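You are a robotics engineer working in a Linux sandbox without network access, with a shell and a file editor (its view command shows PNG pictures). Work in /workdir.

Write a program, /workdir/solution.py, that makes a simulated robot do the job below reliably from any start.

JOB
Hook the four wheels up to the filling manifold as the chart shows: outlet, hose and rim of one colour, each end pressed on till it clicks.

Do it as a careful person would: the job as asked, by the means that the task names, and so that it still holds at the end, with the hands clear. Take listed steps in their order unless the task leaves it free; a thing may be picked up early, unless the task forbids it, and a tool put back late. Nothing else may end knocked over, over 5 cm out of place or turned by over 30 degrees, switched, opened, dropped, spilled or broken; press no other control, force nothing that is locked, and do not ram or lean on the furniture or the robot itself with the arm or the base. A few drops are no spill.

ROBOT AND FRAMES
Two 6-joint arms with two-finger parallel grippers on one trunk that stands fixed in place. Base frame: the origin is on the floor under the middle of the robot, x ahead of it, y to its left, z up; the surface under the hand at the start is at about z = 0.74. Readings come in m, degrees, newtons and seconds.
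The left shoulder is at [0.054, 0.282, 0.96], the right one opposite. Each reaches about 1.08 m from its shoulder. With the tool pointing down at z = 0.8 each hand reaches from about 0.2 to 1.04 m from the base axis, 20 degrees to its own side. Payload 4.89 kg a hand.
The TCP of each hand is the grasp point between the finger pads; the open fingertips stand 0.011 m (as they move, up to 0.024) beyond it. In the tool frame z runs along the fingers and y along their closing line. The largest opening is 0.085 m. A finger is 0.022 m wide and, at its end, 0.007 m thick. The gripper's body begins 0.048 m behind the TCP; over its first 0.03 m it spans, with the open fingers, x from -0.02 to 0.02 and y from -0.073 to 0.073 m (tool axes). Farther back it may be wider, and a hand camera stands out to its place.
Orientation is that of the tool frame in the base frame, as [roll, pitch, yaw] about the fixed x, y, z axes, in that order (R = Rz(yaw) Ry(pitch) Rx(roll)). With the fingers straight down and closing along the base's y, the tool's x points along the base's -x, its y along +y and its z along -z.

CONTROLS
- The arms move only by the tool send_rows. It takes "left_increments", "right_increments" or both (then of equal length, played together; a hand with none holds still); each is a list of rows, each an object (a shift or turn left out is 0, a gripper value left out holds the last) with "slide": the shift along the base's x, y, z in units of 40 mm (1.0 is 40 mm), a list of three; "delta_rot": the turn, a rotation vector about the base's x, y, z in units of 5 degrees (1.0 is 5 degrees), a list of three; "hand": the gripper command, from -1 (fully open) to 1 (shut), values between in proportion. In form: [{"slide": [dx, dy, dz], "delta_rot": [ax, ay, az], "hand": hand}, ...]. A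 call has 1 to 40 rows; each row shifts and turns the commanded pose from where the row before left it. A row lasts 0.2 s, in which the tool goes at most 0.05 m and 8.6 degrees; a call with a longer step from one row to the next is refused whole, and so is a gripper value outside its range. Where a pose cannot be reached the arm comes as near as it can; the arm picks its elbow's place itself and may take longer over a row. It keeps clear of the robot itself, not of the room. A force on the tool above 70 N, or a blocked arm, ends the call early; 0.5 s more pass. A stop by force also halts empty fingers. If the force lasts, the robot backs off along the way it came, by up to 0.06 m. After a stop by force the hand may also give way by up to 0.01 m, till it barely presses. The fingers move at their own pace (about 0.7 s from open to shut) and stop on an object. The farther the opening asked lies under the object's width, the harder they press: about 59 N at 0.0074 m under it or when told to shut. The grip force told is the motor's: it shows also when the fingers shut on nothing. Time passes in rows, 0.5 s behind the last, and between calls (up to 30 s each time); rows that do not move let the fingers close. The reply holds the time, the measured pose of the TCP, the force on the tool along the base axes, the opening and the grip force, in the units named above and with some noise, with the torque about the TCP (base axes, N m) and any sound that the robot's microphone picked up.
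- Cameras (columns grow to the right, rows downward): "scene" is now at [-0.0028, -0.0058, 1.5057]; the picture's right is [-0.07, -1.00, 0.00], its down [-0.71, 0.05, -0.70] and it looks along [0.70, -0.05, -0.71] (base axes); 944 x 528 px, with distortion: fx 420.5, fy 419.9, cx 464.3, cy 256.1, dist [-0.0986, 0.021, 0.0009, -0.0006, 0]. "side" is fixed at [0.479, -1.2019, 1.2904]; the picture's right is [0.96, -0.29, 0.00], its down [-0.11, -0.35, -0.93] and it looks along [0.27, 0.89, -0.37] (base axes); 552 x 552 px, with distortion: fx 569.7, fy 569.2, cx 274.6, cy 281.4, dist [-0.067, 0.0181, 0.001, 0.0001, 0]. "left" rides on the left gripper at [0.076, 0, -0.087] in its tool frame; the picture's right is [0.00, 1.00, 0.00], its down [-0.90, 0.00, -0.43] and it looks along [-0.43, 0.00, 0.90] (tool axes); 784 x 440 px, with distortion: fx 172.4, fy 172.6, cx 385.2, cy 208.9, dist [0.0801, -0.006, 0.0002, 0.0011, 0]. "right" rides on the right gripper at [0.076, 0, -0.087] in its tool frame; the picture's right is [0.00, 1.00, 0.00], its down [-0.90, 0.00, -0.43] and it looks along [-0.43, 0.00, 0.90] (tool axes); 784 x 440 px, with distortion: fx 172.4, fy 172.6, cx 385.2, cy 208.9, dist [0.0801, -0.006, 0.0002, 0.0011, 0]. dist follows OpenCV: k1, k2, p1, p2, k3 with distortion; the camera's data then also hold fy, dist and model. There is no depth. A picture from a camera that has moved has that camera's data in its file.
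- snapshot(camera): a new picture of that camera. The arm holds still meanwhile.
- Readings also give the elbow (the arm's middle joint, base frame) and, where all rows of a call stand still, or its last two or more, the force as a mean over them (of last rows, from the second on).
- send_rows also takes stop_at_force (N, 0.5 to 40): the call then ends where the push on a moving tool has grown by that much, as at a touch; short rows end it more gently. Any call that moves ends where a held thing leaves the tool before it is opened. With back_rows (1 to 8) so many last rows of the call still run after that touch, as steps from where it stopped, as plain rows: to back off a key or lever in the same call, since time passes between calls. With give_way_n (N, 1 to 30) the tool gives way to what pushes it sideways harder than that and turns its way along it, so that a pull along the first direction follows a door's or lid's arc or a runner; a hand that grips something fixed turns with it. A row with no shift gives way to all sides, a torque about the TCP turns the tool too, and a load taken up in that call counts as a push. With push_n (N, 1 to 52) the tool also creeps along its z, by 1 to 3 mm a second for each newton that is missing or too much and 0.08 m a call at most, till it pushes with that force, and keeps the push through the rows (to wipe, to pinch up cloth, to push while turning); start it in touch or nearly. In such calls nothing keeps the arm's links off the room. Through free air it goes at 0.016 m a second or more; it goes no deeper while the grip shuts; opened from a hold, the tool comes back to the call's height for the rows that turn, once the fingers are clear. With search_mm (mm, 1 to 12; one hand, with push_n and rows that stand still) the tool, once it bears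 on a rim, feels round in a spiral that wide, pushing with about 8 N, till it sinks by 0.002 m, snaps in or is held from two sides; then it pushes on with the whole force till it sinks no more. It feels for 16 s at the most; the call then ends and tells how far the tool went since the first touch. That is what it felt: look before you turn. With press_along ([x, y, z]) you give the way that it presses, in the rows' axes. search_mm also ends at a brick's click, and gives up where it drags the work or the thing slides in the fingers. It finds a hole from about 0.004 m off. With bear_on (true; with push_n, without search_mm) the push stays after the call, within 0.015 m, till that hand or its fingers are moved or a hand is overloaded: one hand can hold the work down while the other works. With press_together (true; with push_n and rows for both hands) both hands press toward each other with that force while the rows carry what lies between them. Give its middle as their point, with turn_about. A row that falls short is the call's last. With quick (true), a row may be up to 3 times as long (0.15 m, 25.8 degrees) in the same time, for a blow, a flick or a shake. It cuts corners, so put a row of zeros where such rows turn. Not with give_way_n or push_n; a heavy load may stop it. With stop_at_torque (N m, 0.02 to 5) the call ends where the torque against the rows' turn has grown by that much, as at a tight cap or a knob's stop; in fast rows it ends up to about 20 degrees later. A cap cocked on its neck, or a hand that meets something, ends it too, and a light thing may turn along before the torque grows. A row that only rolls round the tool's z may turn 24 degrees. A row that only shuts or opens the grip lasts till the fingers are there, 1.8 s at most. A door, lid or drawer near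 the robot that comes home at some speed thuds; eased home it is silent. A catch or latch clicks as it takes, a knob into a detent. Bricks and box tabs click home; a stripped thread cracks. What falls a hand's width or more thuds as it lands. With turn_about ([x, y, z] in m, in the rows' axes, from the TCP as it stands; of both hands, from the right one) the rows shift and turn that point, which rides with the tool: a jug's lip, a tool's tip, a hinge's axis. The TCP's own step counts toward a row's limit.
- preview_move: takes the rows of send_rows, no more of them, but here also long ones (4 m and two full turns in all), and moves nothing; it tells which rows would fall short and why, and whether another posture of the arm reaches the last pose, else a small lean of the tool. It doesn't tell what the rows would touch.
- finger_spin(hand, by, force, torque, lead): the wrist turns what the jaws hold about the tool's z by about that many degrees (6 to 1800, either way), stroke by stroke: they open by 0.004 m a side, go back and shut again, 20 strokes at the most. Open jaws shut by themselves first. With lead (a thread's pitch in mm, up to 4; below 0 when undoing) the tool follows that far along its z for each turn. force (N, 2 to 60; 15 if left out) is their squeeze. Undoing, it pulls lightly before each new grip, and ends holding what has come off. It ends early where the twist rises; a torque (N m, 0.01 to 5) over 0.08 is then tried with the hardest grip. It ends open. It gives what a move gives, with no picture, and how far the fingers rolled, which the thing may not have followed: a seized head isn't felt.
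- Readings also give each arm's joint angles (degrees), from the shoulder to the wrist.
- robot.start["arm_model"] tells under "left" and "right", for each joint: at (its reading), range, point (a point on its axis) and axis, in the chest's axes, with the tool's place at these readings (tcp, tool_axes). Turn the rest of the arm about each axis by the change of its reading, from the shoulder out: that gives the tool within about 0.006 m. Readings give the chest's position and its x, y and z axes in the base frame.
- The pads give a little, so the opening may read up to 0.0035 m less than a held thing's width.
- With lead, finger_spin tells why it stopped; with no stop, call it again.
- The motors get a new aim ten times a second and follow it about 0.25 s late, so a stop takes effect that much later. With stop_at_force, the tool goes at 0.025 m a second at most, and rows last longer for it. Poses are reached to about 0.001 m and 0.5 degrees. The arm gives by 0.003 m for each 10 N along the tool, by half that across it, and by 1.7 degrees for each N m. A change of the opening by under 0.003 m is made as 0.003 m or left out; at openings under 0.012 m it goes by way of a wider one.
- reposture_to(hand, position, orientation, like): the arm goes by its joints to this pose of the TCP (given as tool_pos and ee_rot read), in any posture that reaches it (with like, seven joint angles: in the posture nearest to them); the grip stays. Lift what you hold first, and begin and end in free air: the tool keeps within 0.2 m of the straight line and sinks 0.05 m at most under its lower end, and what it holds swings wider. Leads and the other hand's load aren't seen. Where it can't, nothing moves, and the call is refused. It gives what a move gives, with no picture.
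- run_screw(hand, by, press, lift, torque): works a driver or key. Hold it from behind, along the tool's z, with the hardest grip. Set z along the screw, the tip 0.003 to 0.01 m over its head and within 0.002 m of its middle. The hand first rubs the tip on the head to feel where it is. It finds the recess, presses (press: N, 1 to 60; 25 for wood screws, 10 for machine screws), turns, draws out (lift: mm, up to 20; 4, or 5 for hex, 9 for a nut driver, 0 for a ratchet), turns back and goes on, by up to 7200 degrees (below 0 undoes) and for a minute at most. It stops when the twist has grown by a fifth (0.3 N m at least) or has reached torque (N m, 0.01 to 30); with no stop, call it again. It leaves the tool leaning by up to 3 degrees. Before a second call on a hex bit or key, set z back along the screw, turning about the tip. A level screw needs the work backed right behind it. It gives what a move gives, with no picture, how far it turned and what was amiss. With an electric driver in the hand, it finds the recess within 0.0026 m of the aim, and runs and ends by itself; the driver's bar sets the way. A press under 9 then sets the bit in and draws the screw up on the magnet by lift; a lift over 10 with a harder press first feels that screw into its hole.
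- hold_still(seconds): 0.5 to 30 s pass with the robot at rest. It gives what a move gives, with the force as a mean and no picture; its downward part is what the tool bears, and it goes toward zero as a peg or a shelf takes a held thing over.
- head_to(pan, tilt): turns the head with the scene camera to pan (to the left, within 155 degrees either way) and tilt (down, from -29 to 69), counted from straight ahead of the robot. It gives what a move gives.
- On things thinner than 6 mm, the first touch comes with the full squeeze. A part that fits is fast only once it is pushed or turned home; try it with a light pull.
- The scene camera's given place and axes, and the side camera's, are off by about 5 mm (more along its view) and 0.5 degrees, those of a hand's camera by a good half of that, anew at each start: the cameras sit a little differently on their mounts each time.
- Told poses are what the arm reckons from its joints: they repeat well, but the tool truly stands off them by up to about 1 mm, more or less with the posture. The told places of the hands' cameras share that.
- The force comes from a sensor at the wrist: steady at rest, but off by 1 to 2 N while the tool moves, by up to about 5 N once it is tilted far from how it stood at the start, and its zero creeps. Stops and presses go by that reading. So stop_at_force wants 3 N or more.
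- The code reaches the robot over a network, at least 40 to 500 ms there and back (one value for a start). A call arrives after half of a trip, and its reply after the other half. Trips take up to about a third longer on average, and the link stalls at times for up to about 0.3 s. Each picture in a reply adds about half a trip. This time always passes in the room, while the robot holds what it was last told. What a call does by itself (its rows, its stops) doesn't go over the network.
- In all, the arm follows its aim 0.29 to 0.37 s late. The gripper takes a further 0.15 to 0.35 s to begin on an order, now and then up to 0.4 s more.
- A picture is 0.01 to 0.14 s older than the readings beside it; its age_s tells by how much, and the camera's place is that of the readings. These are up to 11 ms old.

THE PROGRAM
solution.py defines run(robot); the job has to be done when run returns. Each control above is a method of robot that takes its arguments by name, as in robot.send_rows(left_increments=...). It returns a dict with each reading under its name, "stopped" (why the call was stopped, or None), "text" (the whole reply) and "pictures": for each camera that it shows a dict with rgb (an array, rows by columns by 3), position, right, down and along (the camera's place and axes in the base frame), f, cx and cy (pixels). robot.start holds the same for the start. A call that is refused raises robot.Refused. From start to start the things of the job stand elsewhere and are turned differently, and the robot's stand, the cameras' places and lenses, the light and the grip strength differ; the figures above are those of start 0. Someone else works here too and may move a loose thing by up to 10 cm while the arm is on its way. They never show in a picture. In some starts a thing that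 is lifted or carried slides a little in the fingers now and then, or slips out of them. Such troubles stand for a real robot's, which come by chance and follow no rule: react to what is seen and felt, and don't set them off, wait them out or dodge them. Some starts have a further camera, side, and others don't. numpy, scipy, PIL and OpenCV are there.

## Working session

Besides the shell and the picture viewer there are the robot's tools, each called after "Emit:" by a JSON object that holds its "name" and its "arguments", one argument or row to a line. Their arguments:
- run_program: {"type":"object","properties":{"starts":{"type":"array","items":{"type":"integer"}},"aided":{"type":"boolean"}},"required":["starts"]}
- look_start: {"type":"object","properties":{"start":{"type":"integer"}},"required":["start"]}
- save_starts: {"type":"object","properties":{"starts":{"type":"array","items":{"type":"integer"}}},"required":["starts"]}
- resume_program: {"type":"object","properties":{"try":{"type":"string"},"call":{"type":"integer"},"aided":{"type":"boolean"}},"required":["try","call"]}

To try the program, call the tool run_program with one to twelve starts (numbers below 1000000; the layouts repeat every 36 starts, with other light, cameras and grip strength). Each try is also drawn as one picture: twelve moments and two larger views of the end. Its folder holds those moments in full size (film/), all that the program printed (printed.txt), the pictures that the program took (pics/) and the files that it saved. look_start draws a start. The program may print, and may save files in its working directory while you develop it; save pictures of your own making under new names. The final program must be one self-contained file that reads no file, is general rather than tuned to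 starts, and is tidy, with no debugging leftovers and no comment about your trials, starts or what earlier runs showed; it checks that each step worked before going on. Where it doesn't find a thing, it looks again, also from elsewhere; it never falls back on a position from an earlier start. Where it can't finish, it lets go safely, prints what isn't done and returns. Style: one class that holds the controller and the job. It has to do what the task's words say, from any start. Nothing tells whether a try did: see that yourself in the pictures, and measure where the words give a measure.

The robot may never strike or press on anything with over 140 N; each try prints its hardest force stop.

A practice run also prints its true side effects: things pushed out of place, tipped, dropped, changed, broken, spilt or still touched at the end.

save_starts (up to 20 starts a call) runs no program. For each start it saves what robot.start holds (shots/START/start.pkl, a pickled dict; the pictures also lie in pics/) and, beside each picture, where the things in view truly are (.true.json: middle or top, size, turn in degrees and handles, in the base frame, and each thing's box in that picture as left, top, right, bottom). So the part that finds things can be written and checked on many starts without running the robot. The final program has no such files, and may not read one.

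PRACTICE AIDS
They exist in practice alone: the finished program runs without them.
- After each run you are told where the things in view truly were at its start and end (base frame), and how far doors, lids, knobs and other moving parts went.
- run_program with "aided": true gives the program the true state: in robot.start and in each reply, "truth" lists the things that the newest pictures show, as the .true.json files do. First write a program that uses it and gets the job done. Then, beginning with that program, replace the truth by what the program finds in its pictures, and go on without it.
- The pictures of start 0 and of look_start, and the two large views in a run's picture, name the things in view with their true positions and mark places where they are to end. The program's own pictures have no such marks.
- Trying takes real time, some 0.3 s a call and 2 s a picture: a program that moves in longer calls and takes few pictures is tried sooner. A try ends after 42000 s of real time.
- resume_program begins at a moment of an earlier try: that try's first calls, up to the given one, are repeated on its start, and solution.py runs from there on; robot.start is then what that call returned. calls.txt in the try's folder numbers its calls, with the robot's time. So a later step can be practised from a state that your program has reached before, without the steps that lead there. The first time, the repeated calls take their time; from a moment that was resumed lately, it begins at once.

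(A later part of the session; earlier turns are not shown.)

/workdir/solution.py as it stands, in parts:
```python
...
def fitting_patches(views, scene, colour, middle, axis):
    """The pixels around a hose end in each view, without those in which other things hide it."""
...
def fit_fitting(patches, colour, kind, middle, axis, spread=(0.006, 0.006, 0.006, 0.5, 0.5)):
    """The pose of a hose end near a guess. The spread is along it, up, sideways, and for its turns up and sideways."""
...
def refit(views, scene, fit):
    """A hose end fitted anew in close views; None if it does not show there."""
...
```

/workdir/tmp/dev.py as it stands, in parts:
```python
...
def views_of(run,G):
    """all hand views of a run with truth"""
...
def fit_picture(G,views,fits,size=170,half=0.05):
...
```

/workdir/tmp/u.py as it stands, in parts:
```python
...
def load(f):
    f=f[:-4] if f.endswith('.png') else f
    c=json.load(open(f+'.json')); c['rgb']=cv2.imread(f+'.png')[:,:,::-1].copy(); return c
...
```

Emit:
{"name": "run_program", "arguments": {
  "starts": [0,1],
  "aided": true
}}

```text
start 0: the program ran to its end; ended at 751 s after 369 calls; force stops 0; side effects: none; picture: runs/010_start0/film.png
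truly, at the start (base frame, m): red filling hose middle [0.659, 0.156, 0.744]; red hose plug middle [0.655, 0.405, 0.749], turned -172.0 degrees; red valve chuck middle [0.666, -0.086, 0.749], turned -175.0 degrees; green filling hose middle [0.706, -0.086, 0.744]; green hose plug middle [0.699, 0.163, 0.749], turned -171.0 degrees; green valve chuck middle [0.713, -0.328, 0.749], turned -174.0 degrees; yellow filling hose middle [0.75, 0.227, 0.745]; yellow hose plug middle [0.757, 0.406, 0.749], turned -175.0 degrees; yellow valve chuck middle [0.74, 0.056, 0.749], turned -179.0 degrees; blue filling hose middle [0.726, -0.255, 0.745]; blue hose plug middle [0.722, -0.076, 0.749], turned -171.0 degrees; blue valve chuck middle [0.726, -0.427, 0.749], turned -174.0 degrees; green-rimmed wheel middle [0.867, -0.271, 0.779], turned -93.0 degrees; red-rimmed wheel middle [0.855, 0.265, 0.779], turned -90.0 degrees
truly, at the end (base frame, m): red filling hose middle [0.815, 0.168, 0.949]; red hose plug middle [0.8, 0.075, 0.822], turned -118.0 degrees; red valve chuck middle [0.822, 0.269, 0.83], turned 54.0 degrees; green filling hose middle [0.766, -0.122, 0.836]; green hose plug middle [0.7, 0.085, 0.749], turned 18.0 degrees; green valve chuck middle [0.83, -0.271, 0.83], turned -78.0 degrees; yellow filling hose middle [0.812, -0.072, 0.843]; yellow hose plug middle [0.8, 0.025, 0.823], turned -109.0 degrees; yellow valve chuck middle [0.752, -0.085, 0.752], turned -110.0 degrees; blue filling hose middle [0.861, -0.054, 0.918]; blue hose plug middle [0.801, -0.025, 0.822], turned 1.0 degrees; blue valve chuck middle [0.911, -0.1, 0.83], turned -89.0 degrees
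Not done: these hose ends are not on: yellow chuck, green plug

start 1: the program ran to its end; ended at 746 s after 377 calls; force stops 0; side effects: none; picture: runs/010_start1/film.png
truly, at the start (base frame, m): red filling hose middle [0.643, 0.05, 0.744]; red hose plug middle [0.641, 0.299, 0.749], turned -173.0 degrees; red valve chuck middle [0.648, -0.191, 0.749], turned -176.0 degrees; green filling hose middle [0.669, -0.211, 0.744]; green hose plug middle [0.687, 0.037, 0.749], turned -177.0 degrees; green valve chuck middle [0.652, -0.452, 0.749], turned 180.0 degrees; yellow filling hose middle [0.722, 0.146, 0.745]; yellow hose plug middle [0.697, 0.323, 0.749], turned -165.0 degrees; yellow valve chuck middle [0.742, -0.025, 0.749], turned -169.0 degrees; blue filling hose middle [0.73, -0.311, 0.745]; blue hose plug middle [0.723, -0.132, 0.749], turned -169.0 degrees; blue valve chuck middle [0.732, -0.482, 0.749], turned -173.0 degrees; green-rimmed wheel middle [0.855, -0.365, 0.779], turned -90.0 degrees; red-rimmed wheel middle [0.855, 0.165, 0.779], turned -90.0 degrees
truly, at the end (base frame, m): red filling hose middle [0.81, 0.086, 0.852]; red hose plug middle [0.8, -0.025, 0.822], turned -108.0 degrees; red valve chuck middle [0.815, 0.165, 0.83], turned 66.0 degrees; green filling hose middle [0.786, 0.002, 0.825]; green hose plug middle [0.765, 0.119, 0.775], turned -144.0 degrees; green valve chuck middle [0.749, -0.196, 0.75], turned -15.0 degrees; yellow filling hose middle [0.858, -0.063, 0.917]; yellow hose plug middle [0.8, -0.075, 0.822], turned -103.0 degrees; yellow valve chuck middle [0.903, -0.018, 0.83], turned -127.0 degrees; blue filling hose middle [0.857, -0.159, 0.92]; blue hose plug middle [0.8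, -0.125, 0.822], turned -80.0 degrees; blue valve chuck middle [0.913, -0.196, 0.831], turned -3.0 degrees; green-rimmed wheel middle [0.855, -0.365, 0.779], turned -90.0 degrees
Not done: these hose ends are not on: green plug, green chuck
```

```bash
cd /workdir && grep -v '^   #' runs/010_start0/log.txt | grep -v '^    end\|^ >' | cut -c1-210
```

```text
SURVEY True on [] {}
    plan blue plug best_plan None
    plan blue chuck best_plan right blue chuck cost 5.9 | grasp c1.0 slant 45 open 0.036 az 91 dip 1 | seat az 90 c0.0 | trail 176 [ 0.73 -0.09] lift False c1.2
    plan yellow chuck best_plan None
    plan yellow plug best_plan left yellow plug cost 3.8 | grasp c1.1 slant 55 open 0.036 az -93 dip -3 | seat az -110 c0.0 | trail -120 [ 0.71 -0.12] lift True c2.7
STEP best_plan left yellow plug cost 3.8 | grasp c1.1 slant 55 open 0.036 az -93 dip -3 | seat az -110 c0.0 | trail -120 [ 0.71 -0.12] lift True c2.7
CLOSE [0.7567 0.4002 0.749 ] [ 0.05  1.   -0.  ] m0.12 [0.7571 0.4067 0.749 ] ([0.757, 0.406, 0.749], 90)
    plan yellow plug best_plan left yellow plug cost 3.3 | grasp c0.6 slant 55 open 0.036 az -93 dip 0 | seat az -110 c0.0 | trail -120 [ 0.71 -0.12] lift True c2.7
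TAKE [-0.0045  0.      0.0184] [ 0.82 -0.    0.58] m0.00
CARRY True
LINED [-0.0045  0.      0.0184] [ 0.82 -0.    0.58] m0.00 -> [-0.0046  0.      0.0182] [ 0.81 -0.    0.59] m0.40 socket [0.7994 0.0254 0.808 ]
    centre [0.7987 0.0253 0.8886] ([0.799, 0.025, 0.888], 0)
PRESS True
DONE left yellow plug cost 3.8 | grasp c1.1 slant 55 open 0.036 az -93 dip -3 | seat az -110 c0.0 | trail -120 [ 0.71 -0.12] lift True c2.7
SURVEY True on [('yellow', 'plug')] {}
    plan yellow chuck best_plan left yellow chuck cost 9.2 | grasp c8.5 slant 45 open 0.036 az -93 dip 39 | seat az -90 c0.0 | trail None
STEP best_plan left yellow chuck cost 9.2 | grasp c8.5 slant 45 open 0.036 az -93 dip 39 | seat az -90 c0.0 | trail None
CLOSE None None ([0.748, -0.076, 0.751], 80)
FAILED left yellow chuck cost 9.2 | grasp c8.5 slant 45 open 0.036 az -93 dip 39 | seat az -90 c0.0 | trail None
SURVEY True on [('yellow', 'plug')] {('yellow', 'chuck'): 1}
    plan yellow chuck best_plan left yellow chuck cost 10.8 | grasp c7.0 slant 65 open 0.027 az -45 dip 13 | seat az -30 c0.0 | trail None
STEP best_plan left yellow chuck cost 10.8 | grasp c7.0 slant 65 open 0.027 az -45 dip 13 | seat az -30 c0.0 | trail None
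CLOSE [ 0.7493 -0.0758  0.7535] [-0.66  0.72 -0.2 ] m0.12 [ 0.7487 -0.0751  0.7533] ([0.748, -0.076, 0.751], 80)
    plan yellow chuck best_plan left yellow chuck cost 10.3 | grasp c6.8 slant 65 open 0.027 az -43 dip 11 | seat az -30 c0.0 | trail None
TAKE None
FAILED left yellow chuck cost 10.8 | grasp c7.0 slant 65 open 0.027 az -45 dip 13 | seat az -30 c0.0 | trail None
SURVEY True on [('yellow', 'plug')] {('yellow', 'chuck'): 2}
    plan yellow chuck best_plan None
    plan blue plug best_plan right blue plug cost 17.9 | grasp c13.8 slant 65 open 0.027 az -89 dip 3 | seat az 110 c1.4 | trail 126 [0.7  0.11] lift True c2.5
    plan blue chuck best_plan right blue chuck cost 6.1 | grasp c0.5 slant 45 open 0.036 az 91 dip 1 | seat az 90 c0.0 | trail 176 [ 0.73 -0.09] lift False c2.0
STEP best_plan right blue chuck cost 6.1 | grasp c0.5 slant 45 open 0.036 az 91 dip 1 | seat az 90 c0.0 | trail 176 [ 0.73 -0.09] lift False c2.0
CLOSE [ 0.7259 -0.4255  0.749 ] [ 0.01 -1.   -0.  ] m0.19 [ 0.726  -0.4265  0.749 ] ([0.726, -0.427, 0.749], 90)
    plan blue chuck best_plan right blue chuck cost 5.8 | grasp c0.1 slant 45 open 0.036 az 90 dip 0 | seat az 90 c0.0 | trail 176 [ 0.73 -0.09] lift False c2.0
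TAKE [-0.0055  0.      0.0184] [ 0.71 -0.    0.71] m0.00
CARRY True
LINED [-0.0055  0.      0.0184] [ 0.71 -0.    0.71] m0.00 -> [-0.0057  0.      0.0183] [ 0.7  -0.    0.71] m0.41 socket [ 0.9161 -0.0938  0.818 ]
    centre [ 0.9412 -0.0958  0.8945] ([0.941, -0.096, 0.894], 0)
PRESS True
DONE right blue chuck cost 6.1 | grasp c0.5 slant 45 open 0.036 az 91 dip 1 | seat az 90 c0.0 | trail 176 [ 0.73 -0.09] lift False c2.0
SURVEY True on [('blue', 'chuck'), ('yellow', 'plug')] {('yellow', 'chuck'): 2}
    plan blue plug best_plan right blue plug cost 1.2 | grasp c1.1 slant 55 open 0.036 az 10 dip 24 | seat az 0 c0.0 | trail None
STEP best_plan right blue plug cost 1.2 | grasp c1.1 slant 55 open 0.036 az 10 dip 24 | seat az 0 c0.0 | trail None
CLOSE [ 0.741  -0.1082  0.7569] [-0.88  0.05 -0.47] m0.09 [ 0.7352 -0.1078  0.7538] ([0.735, -0.108, 0.753], 69)
    plan blue plug best_plan right blue plug cost 1.0 | grasp c0.9 slant 45 open 0.027 az 16 dip 28 | seat az 0 c0.0 | trail None
TAKE [-0.0055  0.      0.0194] [0.7  0.   0.71] m0.00
CARRY True
LINED [-0.0055  0.      0.0194] [0.7  0.   0.71] m0.00 -> [-0.0056  0.      0.0194] [0.71 0.   0.71] m0.50 socket [ 0.7999 -0.0246  0.808 ]
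    centre [ 0.8002 -0.0243  0.8879] ([0.799, -0.024, 0.886], 7)
PRESS True
DONE right blue plug cost 1.2 | grasp c1.1 slant 55 open 0.036 az 10 dip 24 | seat az 0 c0.0 | trail None
SURVEY True on [('blue', 'chuck'), ('blue', 'plug'), ('yellow', 'plug')] {('yellow', 'chuck'): 2}
    plan yellow chuck best_plan None
    plan red plug best_plan left red plug cost 1.2 | grasp c0.6 slant 45 open 0.036 az -89 dip -1 | seat az -120 c0.0 | trail -129 [ 0.67 -0.09] lift False c0.5
    plan red chuck best_plan left red chuck cost 3.2 | grasp c1.4 slant 45 open 0.036 az 92 dip 2 | seat az 100 c0.0 | trail 141 [0.65 0.4 ] lift False c0.9
    plan green plug best_plan None
    plan green chuck best_plan right green chuck cost 2.1 | grasp c1.7 slant 45 open 0.036 az 93 dip 1 | seat az 110 c0.0 | trail 111 [0.72 0.03] lift False c0.4
STEP best_plan left red plug cost 1.2 | grasp c0.6 slant 45 open 0.036 az -89 dip -1 | seat az -120 c0.0 | trail -129 [ 0.67 -0.09] lift False c0.5
CLOSE [0.6552 0.3982 0.749 ] [-0.02  1.   -0.  ] m0.08 [0.655  0.4047 0.749 ] ([0.655, 0.405, 0.749], 90)
    plan red plug best_plan left red plug cost 0.7 | grasp c0.1 slant 45 open 0.036 az -89 dip 0 | seat az -120 c0.0 | trail -129 [ 0.67 -0.09] lift False c0.5
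TAKE [-0.0055  0.      0.018 ] [ 0.71 -0.    0.71] m0.00
CARRY True
LINED [-0.0055  0.      0.018 ] [ 0.71 -0.    0.71] m0.00 -> [-0.0057  0.      0.0178] [0.71 0.   0.7 ] m0.41 socket [0.7989 0.0754 0.808 ]
    centre [0.7989 0.0763 0.889 ] ([0.798, 0.076, 0.888], 3)
PRESS True
DONE left red plug cost 1.2 | grasp c0.6 slant 45 open 0.036 az -89 dip -1 | seat az -120 c0.0 | trail -129 [ 0.67 -0.09] lift False c0.5
SURVEY True on [('blue', 'chuck'), ('blue', 'plug'), ('red', 'plug'), ('yellow', 'plug')] {('yellow', 'chuck'): 2}
    plan red chuck best_plan right red chuck cost 3.3 | grasp c1.4 slant 45 open 0.036 az 119 dip 1 | seat az 10 c0.0 | trail None
STEP best_plan right red chuck cost 3.3 | grasp c1.4 slant 45 open 0.036 az 119 dip 1 | seat az 10 c0.0 | trail None
CLOSE [ 0.6556 -0.0664  0.749 ] [ 0.49 -0.87 -0.  ] m0.17 [ 0.6561 -0.0673  0.749 ] ([0.656, -0.067, 0.749], 90)
    plan red chuck best_plan right red chuck cost 2.8 | grasp c0.9 slant 45 open 0.036 az 119 dip 0 | seat az 10 c0.0 | trail None
TAKE [-0.0062  0.      0.0188] [ 0.71 -0.    0.71] m0.00
CARRY True
LINED [-0.0062  0.      0.0188] [ 0.71 -0.    0.71] m0.00 -> [-0.0071  0.      0.018 ] [ 0.71 -0.    0.71] m0.44 socket [0.8237 0.2653 0.818 ]
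    centre [0.824  0.2413 0.8953] ([0.824, 0.241, 0.894], 1)
PRESS True
DONE right red chuck cost 3.3 | grasp c1.4 slant 45 open 0.036 az 119 dip 1 | seat az 10 c0.0 | trail None
SURVEY True on [('blue', 'chuck'), ('blue', 'plug'), ('red', 'chuck'), ('red', 'plug'), ('yellow', 'plug')] {('yellow', 'chuck'): 2}
    plan yellow chuck best_plan None
    plan green plug best_plan None
    plan green chuck best_plan right green chuck cost 1.4 | grasp c0.9 slant 45 open 0.036 az 92 dip 2 | seat az 110 c0.0 | trail 111 [0.72 0.03] lift False c0.4
STEP best_plan right green chuck cost 1.4 | grasp c0.9 slant 45 open 0.036 az 92 dip 2 | seat az 110 c0.0 | trail 111 [0.72 0.03] lift False c0.4
CLOSE [ 0.713  -0.327   0.7533] [ 0.03 -0.99  0.1 ] m0.18 [ 0.713  -0.328   0.7534] ([0.713, -0.328, 0.749], 90)
    plan green chuck best_plan right green chuck cost 0.7 | grasp c0.2 slant 45 open 0.036 az 93 dip -6 | seat az 110 c0.0 | trail 111 [0.72 0.03] lift False c0.4
TAKE [-0.0052  0.      0.0181] [ 0.71 -0.    0.71] m0.00
CARRY False
GAVE BACK
FAILED right green chuck cost 1.4 | grasp c0.9 slant 45 open 0.036 az 92 dip 2 | seat az 110 c0.0 | trail 111 [0.72 0.03] lift False c0.4
SURVEY True on [('blue', 'chuck'), ('blue', 'plug'), ('red', 'chuck'), ('red', 'plug'), ('yellow', 'plug')] {('yellow', 'chuck'): 2, ('green', 'chuck'): 1}
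    plan yellow chuck best_plan None
    plan green plug best_plan None
    plan green chuck best_plan right green chuck cost 3.1 | grasp c2.2 slant 45 open 0.036 az 102 dip 2 | seat az 90 c0.0 | trail 111 [0.72 0.02] lift False c0.3
STEP best_plan right green chuck cost 3.1 | grasp c2.2 slant 45 open 0.036 az 102 dip 2 | seat az 90 c0.0 | trail 111 [0.72 0.02] lift False c0.3
CLOSE [ 0.7262 -0.3565  0.7525] [ 0.19 -0.98  0.1 ] m0.18 [ 0.7264 -0.3575  0.7526] ([0.726, -0.357, 0.749], 90)
    plan green chuck best_plan right green chuck cost 1.1 | grasp c0.2 slant 45 open 0.036 az 101 dip -6 | seat az 100 c0.0 | trail 111 [0.72 0.02] lift False c0.3
TAKE [-0.0031  0.      0.0158] [ 0.71 -0.    0.71] m0.00
CARRY True
LINED [-0.0031  0.      0.0158] [ 0.71 -0.    0.71] m0.00 -> [-0.0032  0.      0.0159] [ 0.71 -0.    0.71] m0.48 socket [ 0.8326 -0.2663  0.818 ]
    centre [ 0.8572 -0.2625  0.8939] ([0.857, -0.26, 0.894], 5)
PRESS True
DONE right green chuck cost 3.1 | grasp c2.2 slant 45 open 0.036 az 102 dip 2 | seat az 90 c0.0 | trail 111 [0.72 0.02] lift False c0.3
SURVEY True on [('blue', 'chuck'), ('blue', 'plug'), ('green', 'chuck'), ('red', 'chuck'), ('red', 'plug'), ('yellow', 'plug')] {('yellow', 'chuck'): 2, ('green', 'chuck'): 1}
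    plan green plug best_plan None
    plan yellow chuck best_plan None
STEP None None
real 1264.4359776973724 cpu 66.346079476
```

View /workdir/runs/010_start0/film.png

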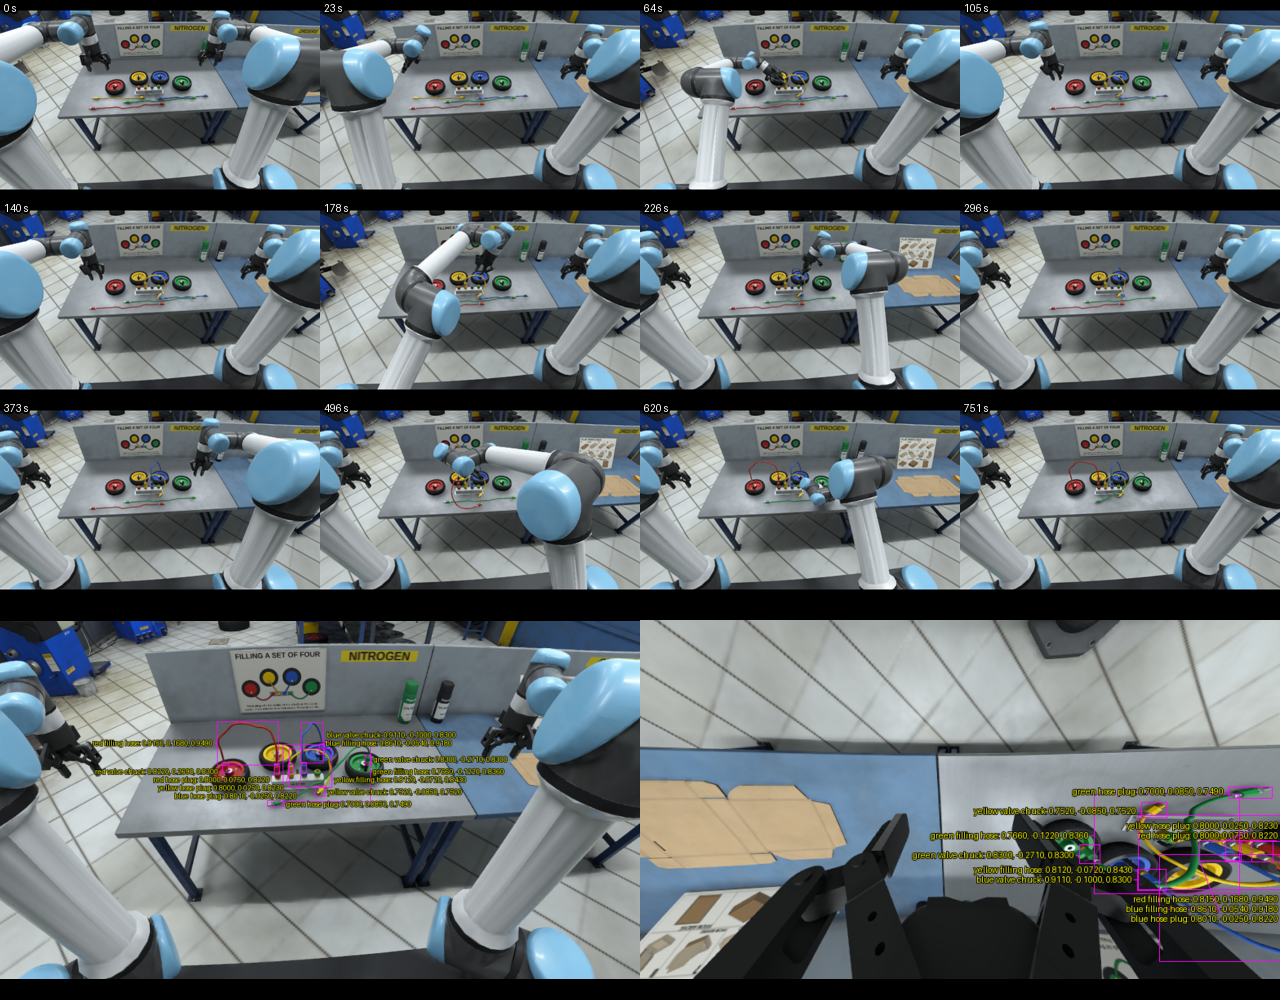

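```bash
cd /workdir && grep -v '^   #' runs/010_start1/log.txt | grep -v '^    end\|^ >\|^DONE\|^TAKE \[\|^CARRY True' | cut -c1-190
```

```text
SURVEY True on [] {}
    plan blue plug best_plan right blue plug cost 4.2 | grasp c3.0 slant 45 open 0.027 az -90 dip 1 | seat az -80 c0.0 | trail -106 [ 0.75 -0.29] lift False c0.9
    plan blue chuck best_plan right blue chuck cost 6.1 | grasp c1.9 slant 55 open 0.036 az 92 dip -5 | seat az 90 c0.0 | trail 164 [ 0.74 -0.15] lift False c1.5
    plan yellow chuck best_plan right yellow chuck cost 7.3 | grasp c1.8 slant 45 open 0.036 az 98 dip -1 | seat az 80 c0.0 | trail 150 [0.76 0.07] lift True c3.0
    plan yellow plug best_plan left yellow plug cost 4.4 | grasp c0.4 slant 45 open 0.036 az -83 dip 0 | seat az -100 c0.0 | trail -138 [ 0.67 -0.19] lift True c3.2
STEP best_plan right blue plug cost 4.2 | grasp c3.0 slant 45 open 0.027 az -90 dip 1 | seat az -80 c0.0 | trail -106 [ 0.75 -0.29] lift False c0.9
CLOSE [ 0.723  -0.1388  0.749 ] [-0.03  1.    0.  ] m0.10 [ 0.7228 -0.1323  0.749 ] ([0.723, -0.132, 0.749], 90)
    plan blue plug best_plan right blue plug cost 3.7 | grasp c2.5 slant 45 open 0.027 az -88 dip -0 | seat az -80 c0.0 | trail -106 [ 0.75 -0.29] lift False c0.9
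LINED [-0.0058  0.      0.0181] [0.71 0.   0.7 ] m0.00 -> [-0.0063  0.      0.0177] [0.71 0.   0.71] m0.45 socket [ 0.7992 -0.1247  0.808 ]
    centre [ 0.7991 -0.1246  0.889 ] ([0.799, -0.124, 0.889], 1)
PRESS True
SURVEY True on [('blue', 'plug')] {}
    plan yellow chuck best_plan right yellow chuck cost 7.4 | grasp c1.9 slant 45 open 0.036 az 98 dip -1 | seat az 80 c0.0 | trail 150 [0.76 0.07] lift True c3.0
    plan yellow plug best_plan left yellow plug cost 4.4 | grasp c0.5 slant 45 open 0.036 az -83 dip 1 | seat az -100 c0.0 | trail -138 [ 0.67 -0.19] lift True c3.2
STEP best_plan left yellow plug cost 4.4 | grasp c0.5 slant 45 open 0.036 az -83 dip 1 | seat az -100 c0.0 | trail -138 [ 0.67 -0.19] lift True c3.2
CLOSE [0.6971 0.3164 0.749 ] [-0.13  0.99 -0.  ] m0.10 [0.6962 0.3229 0.749 ] ([0.697, 0.323, 0.749], 90)
    plan yellow plug best_plan left yellow plug cost 4.1 | grasp c0.1 slant 45 open 0.036 az -83 dip 0 | seat az -100 c0.0 | trail -138 [ 0.67 -0.19] lift True c3.2
LINED [-0.005   0.      0.0185] [ 0.71 -0.    0.7 ] m0.00 -> [-0.0052  0.      0.0184] [ 0.71 -0.    0.71] m0.34 socket [ 0.799  -0.0748  0.808 ]
    centre [ 0.7983 -0.074   0.8896] ([0.798, -0.074, 0.889], 0)
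PRESS True
SURVEY True on [('blue', 'plug'), ('yellow', 'plug')] {}
    plan blue chuck best_plan right blue chuck cost 4.4 | grasp c3.9 slant 45 open 0.027 az -8 dip 38 | seat az 90 c0.0 | trail None
    plan yellow chuck best_plan right yellow chuck cost 1.9 | grasp c0.1 slant 45 open 0.036 az -30 dip 24 | seat az -40 c0.0 | trail None
STEP best_plan right yellow chuck cost 1.9 | grasp c0.1 slant 45 open 0.036 az -30 dip 24 | seat az -40 c0.0 | trail None
CLOSE [ 0.6976 -0.206   0.757 ] [-0.75  0.52 -0.41] m0.11 [ 0.6969 -0.2055  0.7566] ([0.697, -0.206, 0.755], 68)
    plan yellow chuck best_plan right yellow chuck cost 1.9 | grasp c0.1 slant 45 open 0.036 az -30 dip 24 | seat az -40 c0.0 | trail None
LINED [-0.0026  0.      0.0154] [ 0.71 -0.    0.71] m0.00 -> [-0.0028  0.      0.0154] [0.71 0.   0.71] m0.21 socket [ 0.907 -0.018  0.818]
    centre [ 0.8872 -0.0353  0.8951] ([0.889, -0.036, 0.894], 2)
PRESS True
SURVEY True on [('blue', 'plug'), ('yellow', 'chuck'), ('yellow', 'plug')] {}
    plan blue chuck best_plan right blue chuck cost 1.6 | grasp c1.2 slant 45 open 0.036 az -9 dip 42 | seat az 90 c0.0 | trail None
STEP best_plan right blue chuck cost 1.6 | grasp c1.2 slant 45 open 0.036 az -9 dip 42 | seat az 90 c0.0 | trail None
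CLOSE [ 0.7606 -0.3338  0.7621] [-0.6  -0.37 -0.71] m0.22 [ 0.76   -0.3342  0.7614] ([0.761, -0.335, 0.76], 48)
    plan blue chuck best_plan right blue chuck cost 2.2 | grasp c1.7 slant 55 open 0.036 az -6 dip 45 | seat az 90 c0.0 | trail None
LINED [-0.0045  0.      0.0188] [ 0.82 -0.    0.58] m0.00 -> [-0.0042  0.      0.0192] [0.83 0.   0.56] m0.29 socket [ 0.9154 -0.1942  0.818 ]
    centre [ 0.9395 -0.1975  0.8938] ([0.94, -0.195, 0.894], 5)
PRESS True
SURVEY True on [('blue', 'chuck'), ('blue', 'plug'), ('yellow', 'chuck'), ('yellow', 'plug')] {}
    plan red plug best_plan left red plug cost 2.4 | grasp c0.5 slant 45 open 0.036 az -89 dip 1 | seat az -110 c0.1 | trail -132 [ 0.65 -0.19] lift False c1.6
    plan red chuck best_plan right red chuck cost 9.1 | grasp c5.8 slant 45 open 0.036 az 91 dip 3 | seat az 100 c0.1 | trail 145 [0.64 0.29] lift False c1.9
    plan green plug best_plan right green plug cost 3.9 | grasp c1.1 slant 55 open 0.036 az -94 dip 2 | seat az 100 c0.0 | trail 114 [0.67 0.11] lift True c2.7
    plan green chuck best_plan right green chuck cost 0.5 | grasp c0.5 slant 45 open 0.036 az 86 dip 1 | seat az 110 c0.0 | trail 112 [ 0.7  -0.07] lift False c0.0
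STEP best_plan right green chuck cost 0.5 | grasp c0.5 slant 45 open 0.036 az 86 dip 1 | seat az 110 c0.0 | trail 112 [ 0.7  -0.07] lift False c0.0
CLOSE [ 0.6518 -0.4512  0.7526] [-0.06 -0.99  0.12] m0.16 [ 0.6518 -0.4522  0.7527] ([0.652, -0.452, 0.749], 90)
    plan green chuck best_plan right green chuck cost 0.2 | grasp c0.2 slant 45 open 0.036 az 86 dip -7 | seat az 110 c0.0 | trail 112 [ 0.7  -0.07] lift False c0.0
LINED [-0.0024  0.      0.0157] [0.7  0.   0.71] m0.00 -> [-0.0027  0.      0.0155] [0.7  0.   0.72] m0.42 socket [ 0.8194 -0.362   0.818 ]
    centre [ 0.8434 -0.356   0.8938] ([0.842, -0.353, 0.893], 7)
PRESS False
GAVE BACK
FAILED right green chuck cost 0.5 | grasp c0.5 slant 45 open 0.036 az 86 dip 1 | seat az 110 c0.0 | trail 112 [ 0.7  -0.07] lift False c0.0
SURVEY True on [('blue', 'chuck'), ('blue', 'plug'), ('yellow', 'chuck'), ('yellow', 'plug')] {('green', 'chuck'): 1}
    plan red plug best_plan left red plug cost 2.7 | grasp c0.6 slant 45 open 0.036 az -90 dip 2 | seat az -110 c0.2 | trail -132 [ 0.65 -0.19] lift False c1.6
    plan red chuck best_plan right red chuck cost 3.8 | grasp c0.4 slant 45 open 0.036 az 91 dip 3 | seat az 100 c0.2 | trail 145 [0.64 0.29] lift False c1.9
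    plan green plug best_plan right green plug cost 3.4 | grasp c0.6 slant 55 open 0.036 az -136 dip 3 | seat az 100 c0.0 | trail 114 [0.67 0.11] lift True c2.7
STEP best_plan left red plug cost 2.7 | grasp c0.6 slant 45 open 0.036 az -90 dip 2 | seat az -110 c0.2 | trail -132 [ 0.65 -0.19] lift False c1.6
CLOSE [0.6407 0.2927 0.749 ] [-0.01  1.   -0.  ] m0.11 [0.6407 0.2992 0.749 ] ([0.641, 0.299, 0.749], 90)
    plan red plug best_plan left red plug cost 2.2 | grasp c0.1 slant 45 open 0.036 az -89 dip 0 | seat az -110 c0.2 | trail -132 [ 0.65 -0.19] lift False c1.6
LINED [-0.0062  0.      0.0184] [ 0.71 -0.    0.71] m0.00 -> [-0.0068  0.      0.0179] [0.71 0.   0.71] m0.36 socket [ 0.7987 -0.0248  0.808 ]
    centre [ 0.7992 -0.0251  0.8895] ([0.799, -0.025, 0.889], 0)
PRESS True
SURVEY True on [('blue', 'chuck'), ('blue', 'plug'), ('red', 'plug'), ('yellow', 'chuck'), ('yellow', 'plug')] {('green', 'chuck'): 1}
    plan red chuck best_plan right red chuck cost 2.4 | grasp c1.5 slant 45 open 0.036 az 94 dip -2 | seat az -20 c0.0 | trail None
STEP best_plan right red chuck cost 2.4 | grasp c1.5 slant 45 open 0.036 az 94 dip -2 | seat az -20 c0.0 | trail None
CLOSE [ 0.6291 -0.1538  0.749 ] [ 0.06 -1.   -0.  ] m0.16 [ 0.6292 -0.1548  0.749 ] ([0.63, -0.155, 0.749], 92)
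    plan red chuck best_plan right red chuck cost 2.0 | grasp c1.1 slant 45 open 0.036 az 93 dip 0 | seat az -20 c0.0 | trail None
LINED [-0.0058  0.      0.018 ] [ 0.71 -0.    0.71] m0.00 -> [-0.0065  0.      0.0174] [ 0.7  -0.    0.71] m0.44 socket [0.8204 0.1652 0.818 ]
    centre [0.8111 0.1424 0.8955] ([0.811, 0.142, 0.895], 3)
PRESS True
SURVEY True on [('blue', 'chuck'), ('blue', 'plug'), ('red', 'chuck'), ('red', 'plug'), ('yellow', 'chuck'), ('yellow', 'plug')] {('green', 'chuck'): 1}
    plan green plug tidy_plan None
    plan green chuck tidy_plan None
STEP None None
SURVEY True on [('blue', 'chuck'), ('blue', 'plug'), ('red', 'chuck'), ('red', 'plug'), ('yellow', 'chuck'), ('yellow', 'plug')] {('green', 'chuck'): 1, 'survey': 1}
    plan green plug tidy_plan None
    plan green chuck tidy_plan None
STEP None None
SURVEY True on [('blue', 'chuck'), ('blue', 'plug'), ('red', 'chuck'), ('red', 'plug'), ('yellow', 'chuck'), ('yellow', 'plug')] {('green', 'chuck'): 1, 'survey': 2}
    plan green plug tidy_plan None
    plan green chuck tidy_plan None
STEP None None
real 1377.3944840431213 cpu 57.747736532
```

```bash
cd /workdir && awk '/^STEP/{n++} n==1' runs/010_start0/log.txt | cut -c1-230 | head -70
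```

```text
STEP best_plan left yellow plug cost 3.8 | grasp c1.1 slant 55 open 0.036 az -93 dip -3 | seat az -110 c0.0 | trail -120 [ 0.71 -0.12] lift True c2.7
 > do_step
 > look_closely
   #12 l t23 18  [0.756, 0.3905, 1.0201] F [0.2, 3.1, 1.6] w 0.0451  
   #13 l t25 9  [0.787, 0.3887, 0.8363] F [0.4, 3.1, 2.4] w 0.0451  
   #14 snap left
   #15 l t27 4  [0.7263, 0.3928, 0.8369] F [0.8, 2.7, 0.7] w 0.0451  
   #16 snap left
CLOSE [0.7567 0.4002 0.749 ] [ 0.05  1.   -0.  ] m0.12 [0.7571 0.4067 0.749 ] ([0.757, 0.406, 0.749], 90)
    plan yellow plug best_plan left yellow plug cost 3.3 | grasp c0.6 slant 55 open 0.036 az -93 dip 0 | seat az -110 c0.0 | trail -120 [ 0.71 -0.12] lift True c2.7
 > take
   #17 l t30 7  [0.7558, 0.3933, 0.7891] F [0.7, 3.3, 1.8] w 0.0365  
   #18 snap left
   #19 l t33 7 {'stop_at_force': 7} [0.7571, 0.3934, 0.7664] F [0.5, 2.4, 1.8] w 0.0365  
   #20 l t35 1  [0.7572, 0.3934, 0.7667] F [1.8, 2.4, 3.2] w 0.0181  
TAKE [-0.0045  0.      0.0184] [ 0.82 -0.    0.58] m0.00
   #21 snap side
 > carry
   #22 l t50 25 {'stop_at_force': 7} [0.7489, 0.2703, 1.0474] F [-0.7, -0.4, -2.3] w 0.0181  
   #23 l t54 17  [0.7517, -0.0413, 1.0469] F [-0.9, 0.5, -1.6] w 0.0181  
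CARRY True
   #24 snap side
 > line_up
   #25 l t58 14  [0.8047, 0.0419, 0.9018] F [-1.7, -1.2, -2.8] w 0.0181  
   #26 snap left
LINED [-0.0045  0.      0.0184] [ 0.82 -0.    0.58] m0.00 -> [-0.0046  0.      0.0182] [ 0.81 -0.    0.59] m0.40 socket [0.7994 0.0254 0.808 ]
    centre [0.7987 0.0253 0.8886] ([0.799, 0.025, 0.888], 0)
   #27 snap side
 > press_on
   #28 l t60 3  [0.8057, 0.0415, 0.8803] F [-2.5, -1.4, -1.6] w 0.0181  
   #29 l t62 7 {'stop_at_force': 5} [0.8056, 0.0415, 0.8546] F [-1.9, -1.3, -1.9] w 0.0181  
   #30 l t64 4  [0.8056, 0.0415, 0.8547] F [-1.9, -1.4, -2.0] w 0.0181  
   #31 l t76 5 {'push_n': 10, 'search_mm': 6, 'press_along': [-0.0, -0.0, -1.0]} [0.8075, 0.0425, 0.8408] F [-3.4, -2.0, -1.1] w 0.0181 stopped in row 5 (left hand): it sank and bears again, or is ['the left tool went since the fi
   #32 l t77 4  [0.8075, 0.0426, 0.8407] F [-4.2, -1.1, 4.9] w 0.0181  
   #33 l t79 4  [0.8076, 0.0428, 0.8406] F [-5.4, -0.8, 11.1] w 0.0181  
   #34 l t80 4  [0.8076, 0.0429, 0.8397] F [-4.9, -1.3, 15.7] w 0.0181  
   #35 l t82 4  [0.8073, 0.0429, 0.8368] F [-5.3, -2.6, 15.5] w 0.0181  
   #36 l t84 4  [0.8071, 0.0431, 0.8364] F [-3.1, -3.0, 21.1] w 0.0181  ['heard: snap']
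   #37 l t86 5  [0.8069, 0.0425, 0.8366] F [1.6, -2.2, 1.2] w 0.0181  
   #38 l t87 4  [0.807, 0.0425, 0.8366] F [0.3, -3.3, -0.6] w 0.0181  
   #39 l t89 4  [0.8071, 0.0424, 0.8367] F [0.0, -1.2, -2.4] w 0.0181  
PRESS True
   #40 snap side
 > leave
   #41 l t90 1  [0.8059, 0.0415, 0.8366] F [-2.2, -1.7, -2.0] w 0.0316  
   #42 l t96 14 {'stop_at_force': 8} [0.8294, 0.1073, 0.9164] F [-2.4, -1.3, -2.3] w 0.0316  
   #43 snap side
DONE left yellow plug cost 3.8 | grasp c1.1 slant 55 open 0.036 az -93 dip -3 | seat az -110 c0.0 | trail -120 [ 0.71 -0.12] lift True c2.7
   #44 l t99 7  [0.8301, 0.1075, 1.02] F [-2.5, -1.3, -2.8] w 0.0316  
   #45 l t105 27  [0.661, 0.2998, 1.0199] F [-0.7, 0.0, -0.4] w 0.0316  
 > survey
   #46 l t109 15  [0.6798, 0.1598, 1.0201] F [-0.7, 2.1, 0.9] w 0.0853  
   #46 r t109 15  [0.6801, -0.1603, 1.0196] F [-0.4, 0.6, -0.4] w 0.0853  
   #47 snap left
   #48 snap right
   #49 l t111 7  [0.8197, 0.2197, 1.0197] F [-1.1, -0.3, -1.1] w 0.0853  
   #49 r t111 7  [0.8197, -0.2198, 1.0205] F [0.4, 0.0, 0.1] w 0.0853  
   #50 snap left
   #51 snap right
   #52 l t114 8  [0.7407, 0.4496, 1.0201] F [-0.9, 0.6, -0.3] w 0.0853  
   #52 r t114 8  [0.74, -0.4505, 1.0196] F [0.3, 0.5, -0.3] w 0.0853  
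   #53 snap left
   #54 snap right
   #55 l t117 7  [0.6, 0.6007, 1.0196] F [-1.0, -0.3, -0.5] w 0.0853  
   #55 r t117 7  [0.6006, -0.6003, 1.02] F [0.3, 0.4, 0.8] w 0.0853  
SURVEY True on [('yellow', 'plug')] {}
    end red chuck [ 0.6666 -0.0856  0.7471] [ 0.02 -1.   -0.03] m0.27 centre [ 0.667 -0.087  0.747] ([0.666, -0.086, 0.749], 90)
    end red plug [0.6547 0.3997 0.7487] [-0.    0.99  0.14] m0.24 centre [0.655 0.406 0.75 ] ([0.655, 0.405, 0.749], 90)
    end green plug [0.6996 0.1564 0.7458] [-0.01  1.   -0.02] m0.17 centre [0.699 0.163 0.746] ([0.699, 0.163, 0.749], 90)
    end green chuck [ 0.7131 -0.3268  0.7472] [ 0.03 -1.   -0.07] m0.29 centre [ 0.713 -0.328  0.747] ([0.713, -0.328, 0.749], 90)
```

```bash
cd /workdir && cat tmp/mont.py; ls runs/010_start0/pics | grep -c side; ls runs/010_start1/pics | grep -c 'side\|scene'; ls runs/010_start0/pics | grep side | tr '\n' ' '; grep -n 'snap side' runs/010_start0/log.txt | wc -l
```

```text
import cv2,sys,numpy as np
# usage: mont.py out cols scale [crop x0,y0,x1,y1|-] files...
out,cols,sc,crop=sys.argv[1],int(sys.argv[2]),float(sys.argv[3]),sys.argv[4]
ims=[]
for f in sys.argv[5:]:
    im=cv2.imread(f)
    if crop!='-':
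        x0,y0,x1,y1=map(int,crop.split(',')); im=im[y0:y1,x0:x1]
    im=cv2.resize(im,None,fx=sc,fy=sc,interpolation=cv2.INTER_CUBIC if sc>1 else cv2.INTER_AREA)
    cv2.putText(im,f.split('/')[-1][:-4],(3,14),0,0.5,(255,0,255),1)
    ims.append(im)
H=max(i.shape[0] for i in ims); W=max(i.shape[1] for i in ims)
rows=(len(ims)+cols-1)//cols
M=np.zeros((H*rows,W*cols,3),np.uint8)
for k,i in enumerate(ims): M[k//cols*H:k//cols*H+i.shape[0],k%cols*W:k%cols*W+i.shape[1]]=i
cv2.imwrite(out,M)
88
92
000_side.json 000_side.png 013_side.json 013_side.png 026_side.json 026_side.png 030_side.json 030_side.png 034_side.json 034_side.png 051_side.json 051_side.png 055_side.json 055_side.png 070_side.json 070_side.png 092_side.json 092_side.png 104_side.json 104_side.png 119_side.json 119_side.png 131_side.json 131_side.png 135_side.json 135_side.png 140_side.json 140_side.png 157_side.json 157_side.png 160_side.json 160_side.png 174_side.json 174_side.png 186_side.json 186_side.png 189_side.json 189_side.png 192_side.json 192_side.png 213_side.json 213_side.png 216_side.json 216_side.png 230_side.json 230_side.png 241_side.json 241_side.png 245_side.json 245_side.png 248_side.json 248_side.png 264_side.json 264_side.png 268_side.json 268_side.png 281_side.json 281_side.png 292_side.json 292_side.png 297_side.json 297_side.png 302_side.json 302_side.png 319_side.json 319_side.png 322_side.json 322_side.png 336_side.json 336_side.png 347_side.json 347_side.png 349_side.json 349_side.png 363_side.json 363_side.png 374_side.json 374_side.png 377_side.json 377_side.png 382_side.json 382_side.png 396_side.json 396_side.png 399_side.json 399_side.png 413_side.json 413_side.png 43
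```

```bash
cd /workdir && awk '/^STEP/{n++} n==3||n==8' runs/010_start0/log.txt | grep -v '^    end\|snap' | awk '/> survey/{s=1} /^STEP/{s=0} !s' | cut -c1-250; echo; awk '/^STEP/{n++} n==5' runs/010_start1/log.txt | grep -v '^    end\|snap ' | awk '/> survey/{s=1} /^STEP/{s=0} !s' | cut -c1-330
```

```text
STEP best_plan left yellow chuck cost 10.8 | grasp c7.0 slant 65 open 0.027 az -45 dip 13 | seat az -30 c0.0 | trail None
 > do_step
 > look_closely
   #75 l t163 21  [0.7056, -0.0599, 1.0209] F [0.1, 1.5, 0.9] w 0.0451  
   #76 l t166 9  [0.7516, -0.0576, 0.8374] F [-0.2, 2.2, 0.8] w 0.0451  
   #78 l t168 4  [0.7086, -0.0998, 0.8377] F [0.0, 1.3, 0.0] w 0.0451  
CLOSE [ 0.7493 -0.0758  0.7535] [-0.66  0.72 -0.2 ] m0.12 [ 0.7487 -0.0751  0.7533] ([0.748, -0.076, 0.751], 80)
    plan yellow chuck best_plan left yellow chuck cost 10.3 | grasp c6.8 slant 65 open 0.027 az -43 dip 11 | seat az -30 c0.0 | trail None
 > take
   #80 l t171 7  [0.7337, -0.0851, 0.7916] F [0.1, 2.0, 1.7] w 0.0265  
   #82 l t173 7 {'stop_at_force': 7} [0.738, -0.084, 0.7861] F [0.4, 1.7, 2.2] w 0.0265 stopped in row 5 (left hand): the force on the tool changed  
   #83 l t174 4  [0.7196, -0.0891, 0.8213] F [1.4, 1.0, 0.1] w 0.0265  
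TAKE None
FAILED left yellow chuck cost 10.8 | grasp c7.0 slant 65 open 0.027 az -45 dip 13 | seat az -30 c0.0 | trail None
   #85 l t178 12  [0.6949, -0.0699, 1.02] F [0.6, 1.0, 0.7] w 0.0265  
   #86 l t181 12  [0.6603, 0.2993, 1.0202] F [-0.3, 0.3, -0.7] w 0.0265  
STEP best_plan right green chuck cost 1.4 | grasp c0.9 slant 45 open 0.036 az 92 dip 2 | seat az 110 c0.0 | trail 111 [0.72 0.03] lift False c0.4
 > do_step
 > look_closely
   #296 r t609 19  [0.7134, -0.3207, 1.0199] F [0.6, -0.3, -0.7] w 0.0451  
   #297 r t612 9  [0.6825, -0.3218, 0.8356] F [0.8, 0.5, 0.7] w 0.0451  
   #299 r t614 4  [0.7434, -0.3196, 0.8364] F [-0.1, -0.2, 0.3] w 0.0451  
CLOSE [ 0.713  -0.327   0.7533] [ 0.03 -0.99  0.1 ] m0.18 [ 0.713  -0.328   0.7534] ([0.713, -0.328, 0.749], 90)
    plan green chuck best_plan right green chuck cost 0.7 | grasp c0.2 slant 45 open 0.036 az 93 dip -6 | seat az 110 c0.0 | trail 111 [0.72 0.03] lift False c0.4
 > take
   #301 r t617 8  [0.705, -0.3139, 0.7902] F [0.3, -0.1, 0.4] w 0.0365  
   #303 r t620 7 {'stop_at_force': 7} [0.7083, -0.3151, 0.7683] F [0.6, 1.2, -0.3] w 0.0365  
   #304 r t621 1  [0.7083, -0.3151, 0.7683] F [1.1, 1.1, -0.2] w 0.0192  
TAKE [-0.0052  0.      0.0181] [ 0.71 -0.    0.71] m0.00
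 > carry
   #306 r t627 16 {'stop_at_force': 7} [0.7136, -0.3311, 0.8836] F [0.4, 1.1, 0.9] w 0.0 stopped in row 16 (right hand): the held thing left the tool 
CARRY False
 > give_back
   #308 r t629 1  [0.7135, -0.3311, 0.8836] F [0.4, 0.9, 0.7] w 0.0321  
GAVE BACK
FAILED right green chuck cost 1.4 | grasp c0.9 slant 45 open 0.036 az 92 dip 2 | seat az 110 c0.0 | trail 111 [0.72 0.03] lift False c0.4
   #309 r t631 8  [0.7133, -0.3311, 1.0203] F [0.0, 1.6, -0.2] w 0.0321  
   #310 r t635 14  [0.6599, -0.2995, 1.0195] F [-0.1, 1.2, 1.3] w 0.0321  

STEP best_plan right green chuck cost 0.5 | grasp c0.5 slant 45 open 0.036 az 86 dip 1 | seat az 110 c0.0 | trail 112 [ 0.7  -0.07] lift False c0.0
 > do_step
 > look_closely
   #207 r t420 18  [0.6528, -0.4422, 1.0198] F [0.7, -0.2, -1.1] w 0.0452  
   #208 r t422 9  [0.6237, -0.4409, 0.8357] F [1.1, 0.1, -1.4] w 0.0452  
   #210 r t424 4  [0.682, -0.4442, 0.8356] F [0.7, 0.2, -1.3] w 0.0452  
CLOSE [ 0.6518 -0.4512  0.7526] [-0.06 -0.99  0.12] m0.16 [ 0.6518 -0.4522  0.7527] ([0.652, -0.452, 0.749], 90)
    plan green chuck best_plan right green chuck cost 0.2 | grasp c0.2 slant 45 open 0.036 az 86 dip -7 | seat az 110 c0.0 | trail 112 [ 0.7  -0.07] lift False c0.0
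 > take
   #212 r t427 7  [0.6528, -0.4383, 0.7873] F [1.5, -0.1, -1.2] w 0.036  
   #214 r t429 7 {'stop_at_force': 7} [0.653, -0.4394, 0.7639] F [1.4, -0.3, -1.7] w 0.036  
   #215 r t431 1  [0.6531, -0.4392, 0.7639] F [1.7, 0.0, -1.2] w 0.018  
TAKE [-0.0024  0.      0.0157] [0.7  0.   0.71] m0.00
 > carry
   #217 r t437 17 {'stop_at_force': 7} [0.6516, -0.4524, 0.8812] F [-0.1, -0.6, -1.2] w 0.018  
   #218 r t439 10  [0.7333, -0.3747, 0.9181] F [-0.5, -1.3, -0.5] w 0.018  
CARRY True
 > line_up
   #220 r t442 7  [0.8011, -0.3853, 0.9048] F [-0.7, -2.2, -0.8] w 0.018  
   #222 r t444 5  [0.8478, -0.368, 0.904] F [-0.5, -2.2, -0.1] w 0.018  
LINED [-0.0024  0.      0.0157] [0.7  0.   0.71] m0.00 -> [-0.0027  0.      0.0155] [0.7  0.   0.72] m0.42 socket [ 0.8194 -0.362   0.818 ]
    centre [ 0.8434 -0.356   0.8938] ([0.842, -0.353, 0.893], 7)
 > press_on
   #225 r t446 4  [0.8234, -0.3737, 0.8793] F [0.0, -1.8, -0.2] w 0.018  
   #226 r t448 7 {'stop_at_force': 5} [0.8245, -0.3742, 0.8543] F [-0.2, -2.3, 0.0] w 0.018  
   #227 r t450 4  [0.8245, -0.3741, 0.8543] F [-0.2, -2.2, -0.2] w 0.018  
   #228 r t456 5 {'push_n': 10, 'search_mm': 6, 'press_along': [-0.0, -0.0, -1.0]} [0.8201, -0.3717, 0.84] F [-3.2, -1.6, 1.8] w 0.018 stopped in row 5 (right hand): it sank and bears again, or i ['the right tool went since the first touch: [-0.0043, 0.0024, -0.0109]']
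   #229 r t458 4  [0.8201, -0.3717, 0.84] F [-1.7, -1.6, 5.7] w 0.018  
   #230 r t459 4  [0.8201, -0.3717, 0.84] F [-3.5, -1.3, 14.9] w 0.018  
   #231 r t461 4  [0.82, -0.3717, 0.8399] F [-1.9, -1.2, 19.2] w 0.018  
   #232 r t462 4  [0.82, -0.3718, 0.8399] F [-3.3, -0.8, 25.8] w 0.018  
   #233 r t464 4  [0.8199, -0.3719, 0.8399] F [-1.9, -0.4, 32.2] w 0.018  
   #234 r t466 4  [0.8194, -0.371, 0.8384] F [-1.6, 6.8, 15.3] w 0.018  
   #235 r t467 4  [0.8187, -0.3694, 0.8289] F [-0.9, 3.4, 22.0] w 0.018  
   #236 r t469 5  [0.8183, -0.3689, 0.829] F [4.5, -1.2, 3.1] w 0.018  
   #237 r t470 4  [0.8183, -0.3689, 0.8294] F [-0.1, -2.5, -0.4] w 0.018  
PRESS False
 > give_back
   #239 r t474 9 {'stop_at_force': 10} [0.8185, -0.3689, 0.9052] F [-0.1, -2.3, -0.9] w 0.018  
   #240 r t478 17  [0.7397, -0.2779, 0.8909] F [0.1, -0.8, -0.7] w 0.018  
   #241 r t482 12  [0.7378, -0.2661, 0.804] F [1.1, -0.2, -1.7] w 0.018  
   #242 r t484 10 {'stop_at_force': 4} [0.7378, -0.2663, 0.7659] F [1.6, -0.1, -0.7] w 0.018 stopped in row 10 (right hand): the force on the tool change 
   #243 r t486 1  [0.7377, -0.2663, 0.7659] F [1.2, 0.1, -0.9] w 0.0315  
   #244 r t488 6  [0.7376, -0.2665, 0.8259] F [1.6, 0.0, -1.6] w 0.0315  
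GAVE BACK
FAILED right green chuck cost 0.5 | grasp c0.5 slant 45 open 0.036 az 86 dip 1 | seat az 110 c0.0 | trail 112 [ 0.7  -0.07] lift False c0.0
   #245 r t491 11  [0.7375, -0.2666, 1.0201] F [1.7, -0.4, -2.0] w 0.0315  
   #246 r t495 20  [0.6602, -0.3004, 1.0202] F [0.6, -0.5, -0.2] w 0.0315  
```

```bash
cd /workdir && cat > tmp/t4.py <<'EOF'
import sys; sys.path.insert(0,'tmp')
from dev import *
exec(open('solution.py').read())
run='runs/010_start0'
V=views_of(run,globals())
scene=pickle.load(open(run+'/scene08.pkl','rb'))
W=[v for v in V if v.call in (298,300)]
f=scene.ends['green','chuck']
g=refit(W,scene,f); print(g)
P=fitting_patches(W,scene,'green','chuck' and g.middle,g.axis)
t=fit_fitting(P,'green','chuck',np.array([0.713,-0.327,0.749]),np.array([0.03,-1,0]),(0.004,1e-6,0.004,1e-5,0.3)); print(t)
W+=[v for v in V if v.call==302]
im=fit_picture(globals(),W,[g,t],size=330,half=0.04)
raw=[]
for v in W:
    v.rgb=np.dstack([v.paint['yellow'],v.paint['green'],0*v.value])*255; v.rgb=v.rgb.astype(np.uint8)
cv2.imwrite('tmp/o.png',np.vstack([im,fit_picture(globals(),W,[t],size=330,half=0.04)]))
EOF
python tmp/t4.py
```

```text
namespace(colour='green', kind='chuck', middle=array([ 0.7128, -0.3268,  0.7527]), axis=array([ 0.0271, -0.9966,  0.0781]), misfit=np.float64(0.17015706933646643))
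namespace(colour='green', kind='chuck', middle=array([ 0.7127, -0.3264,  0.749 ]), axis=array([ 0.0266, -0.9996, -0.    ]), misfit=np.float64(0.19499924755279502))
```

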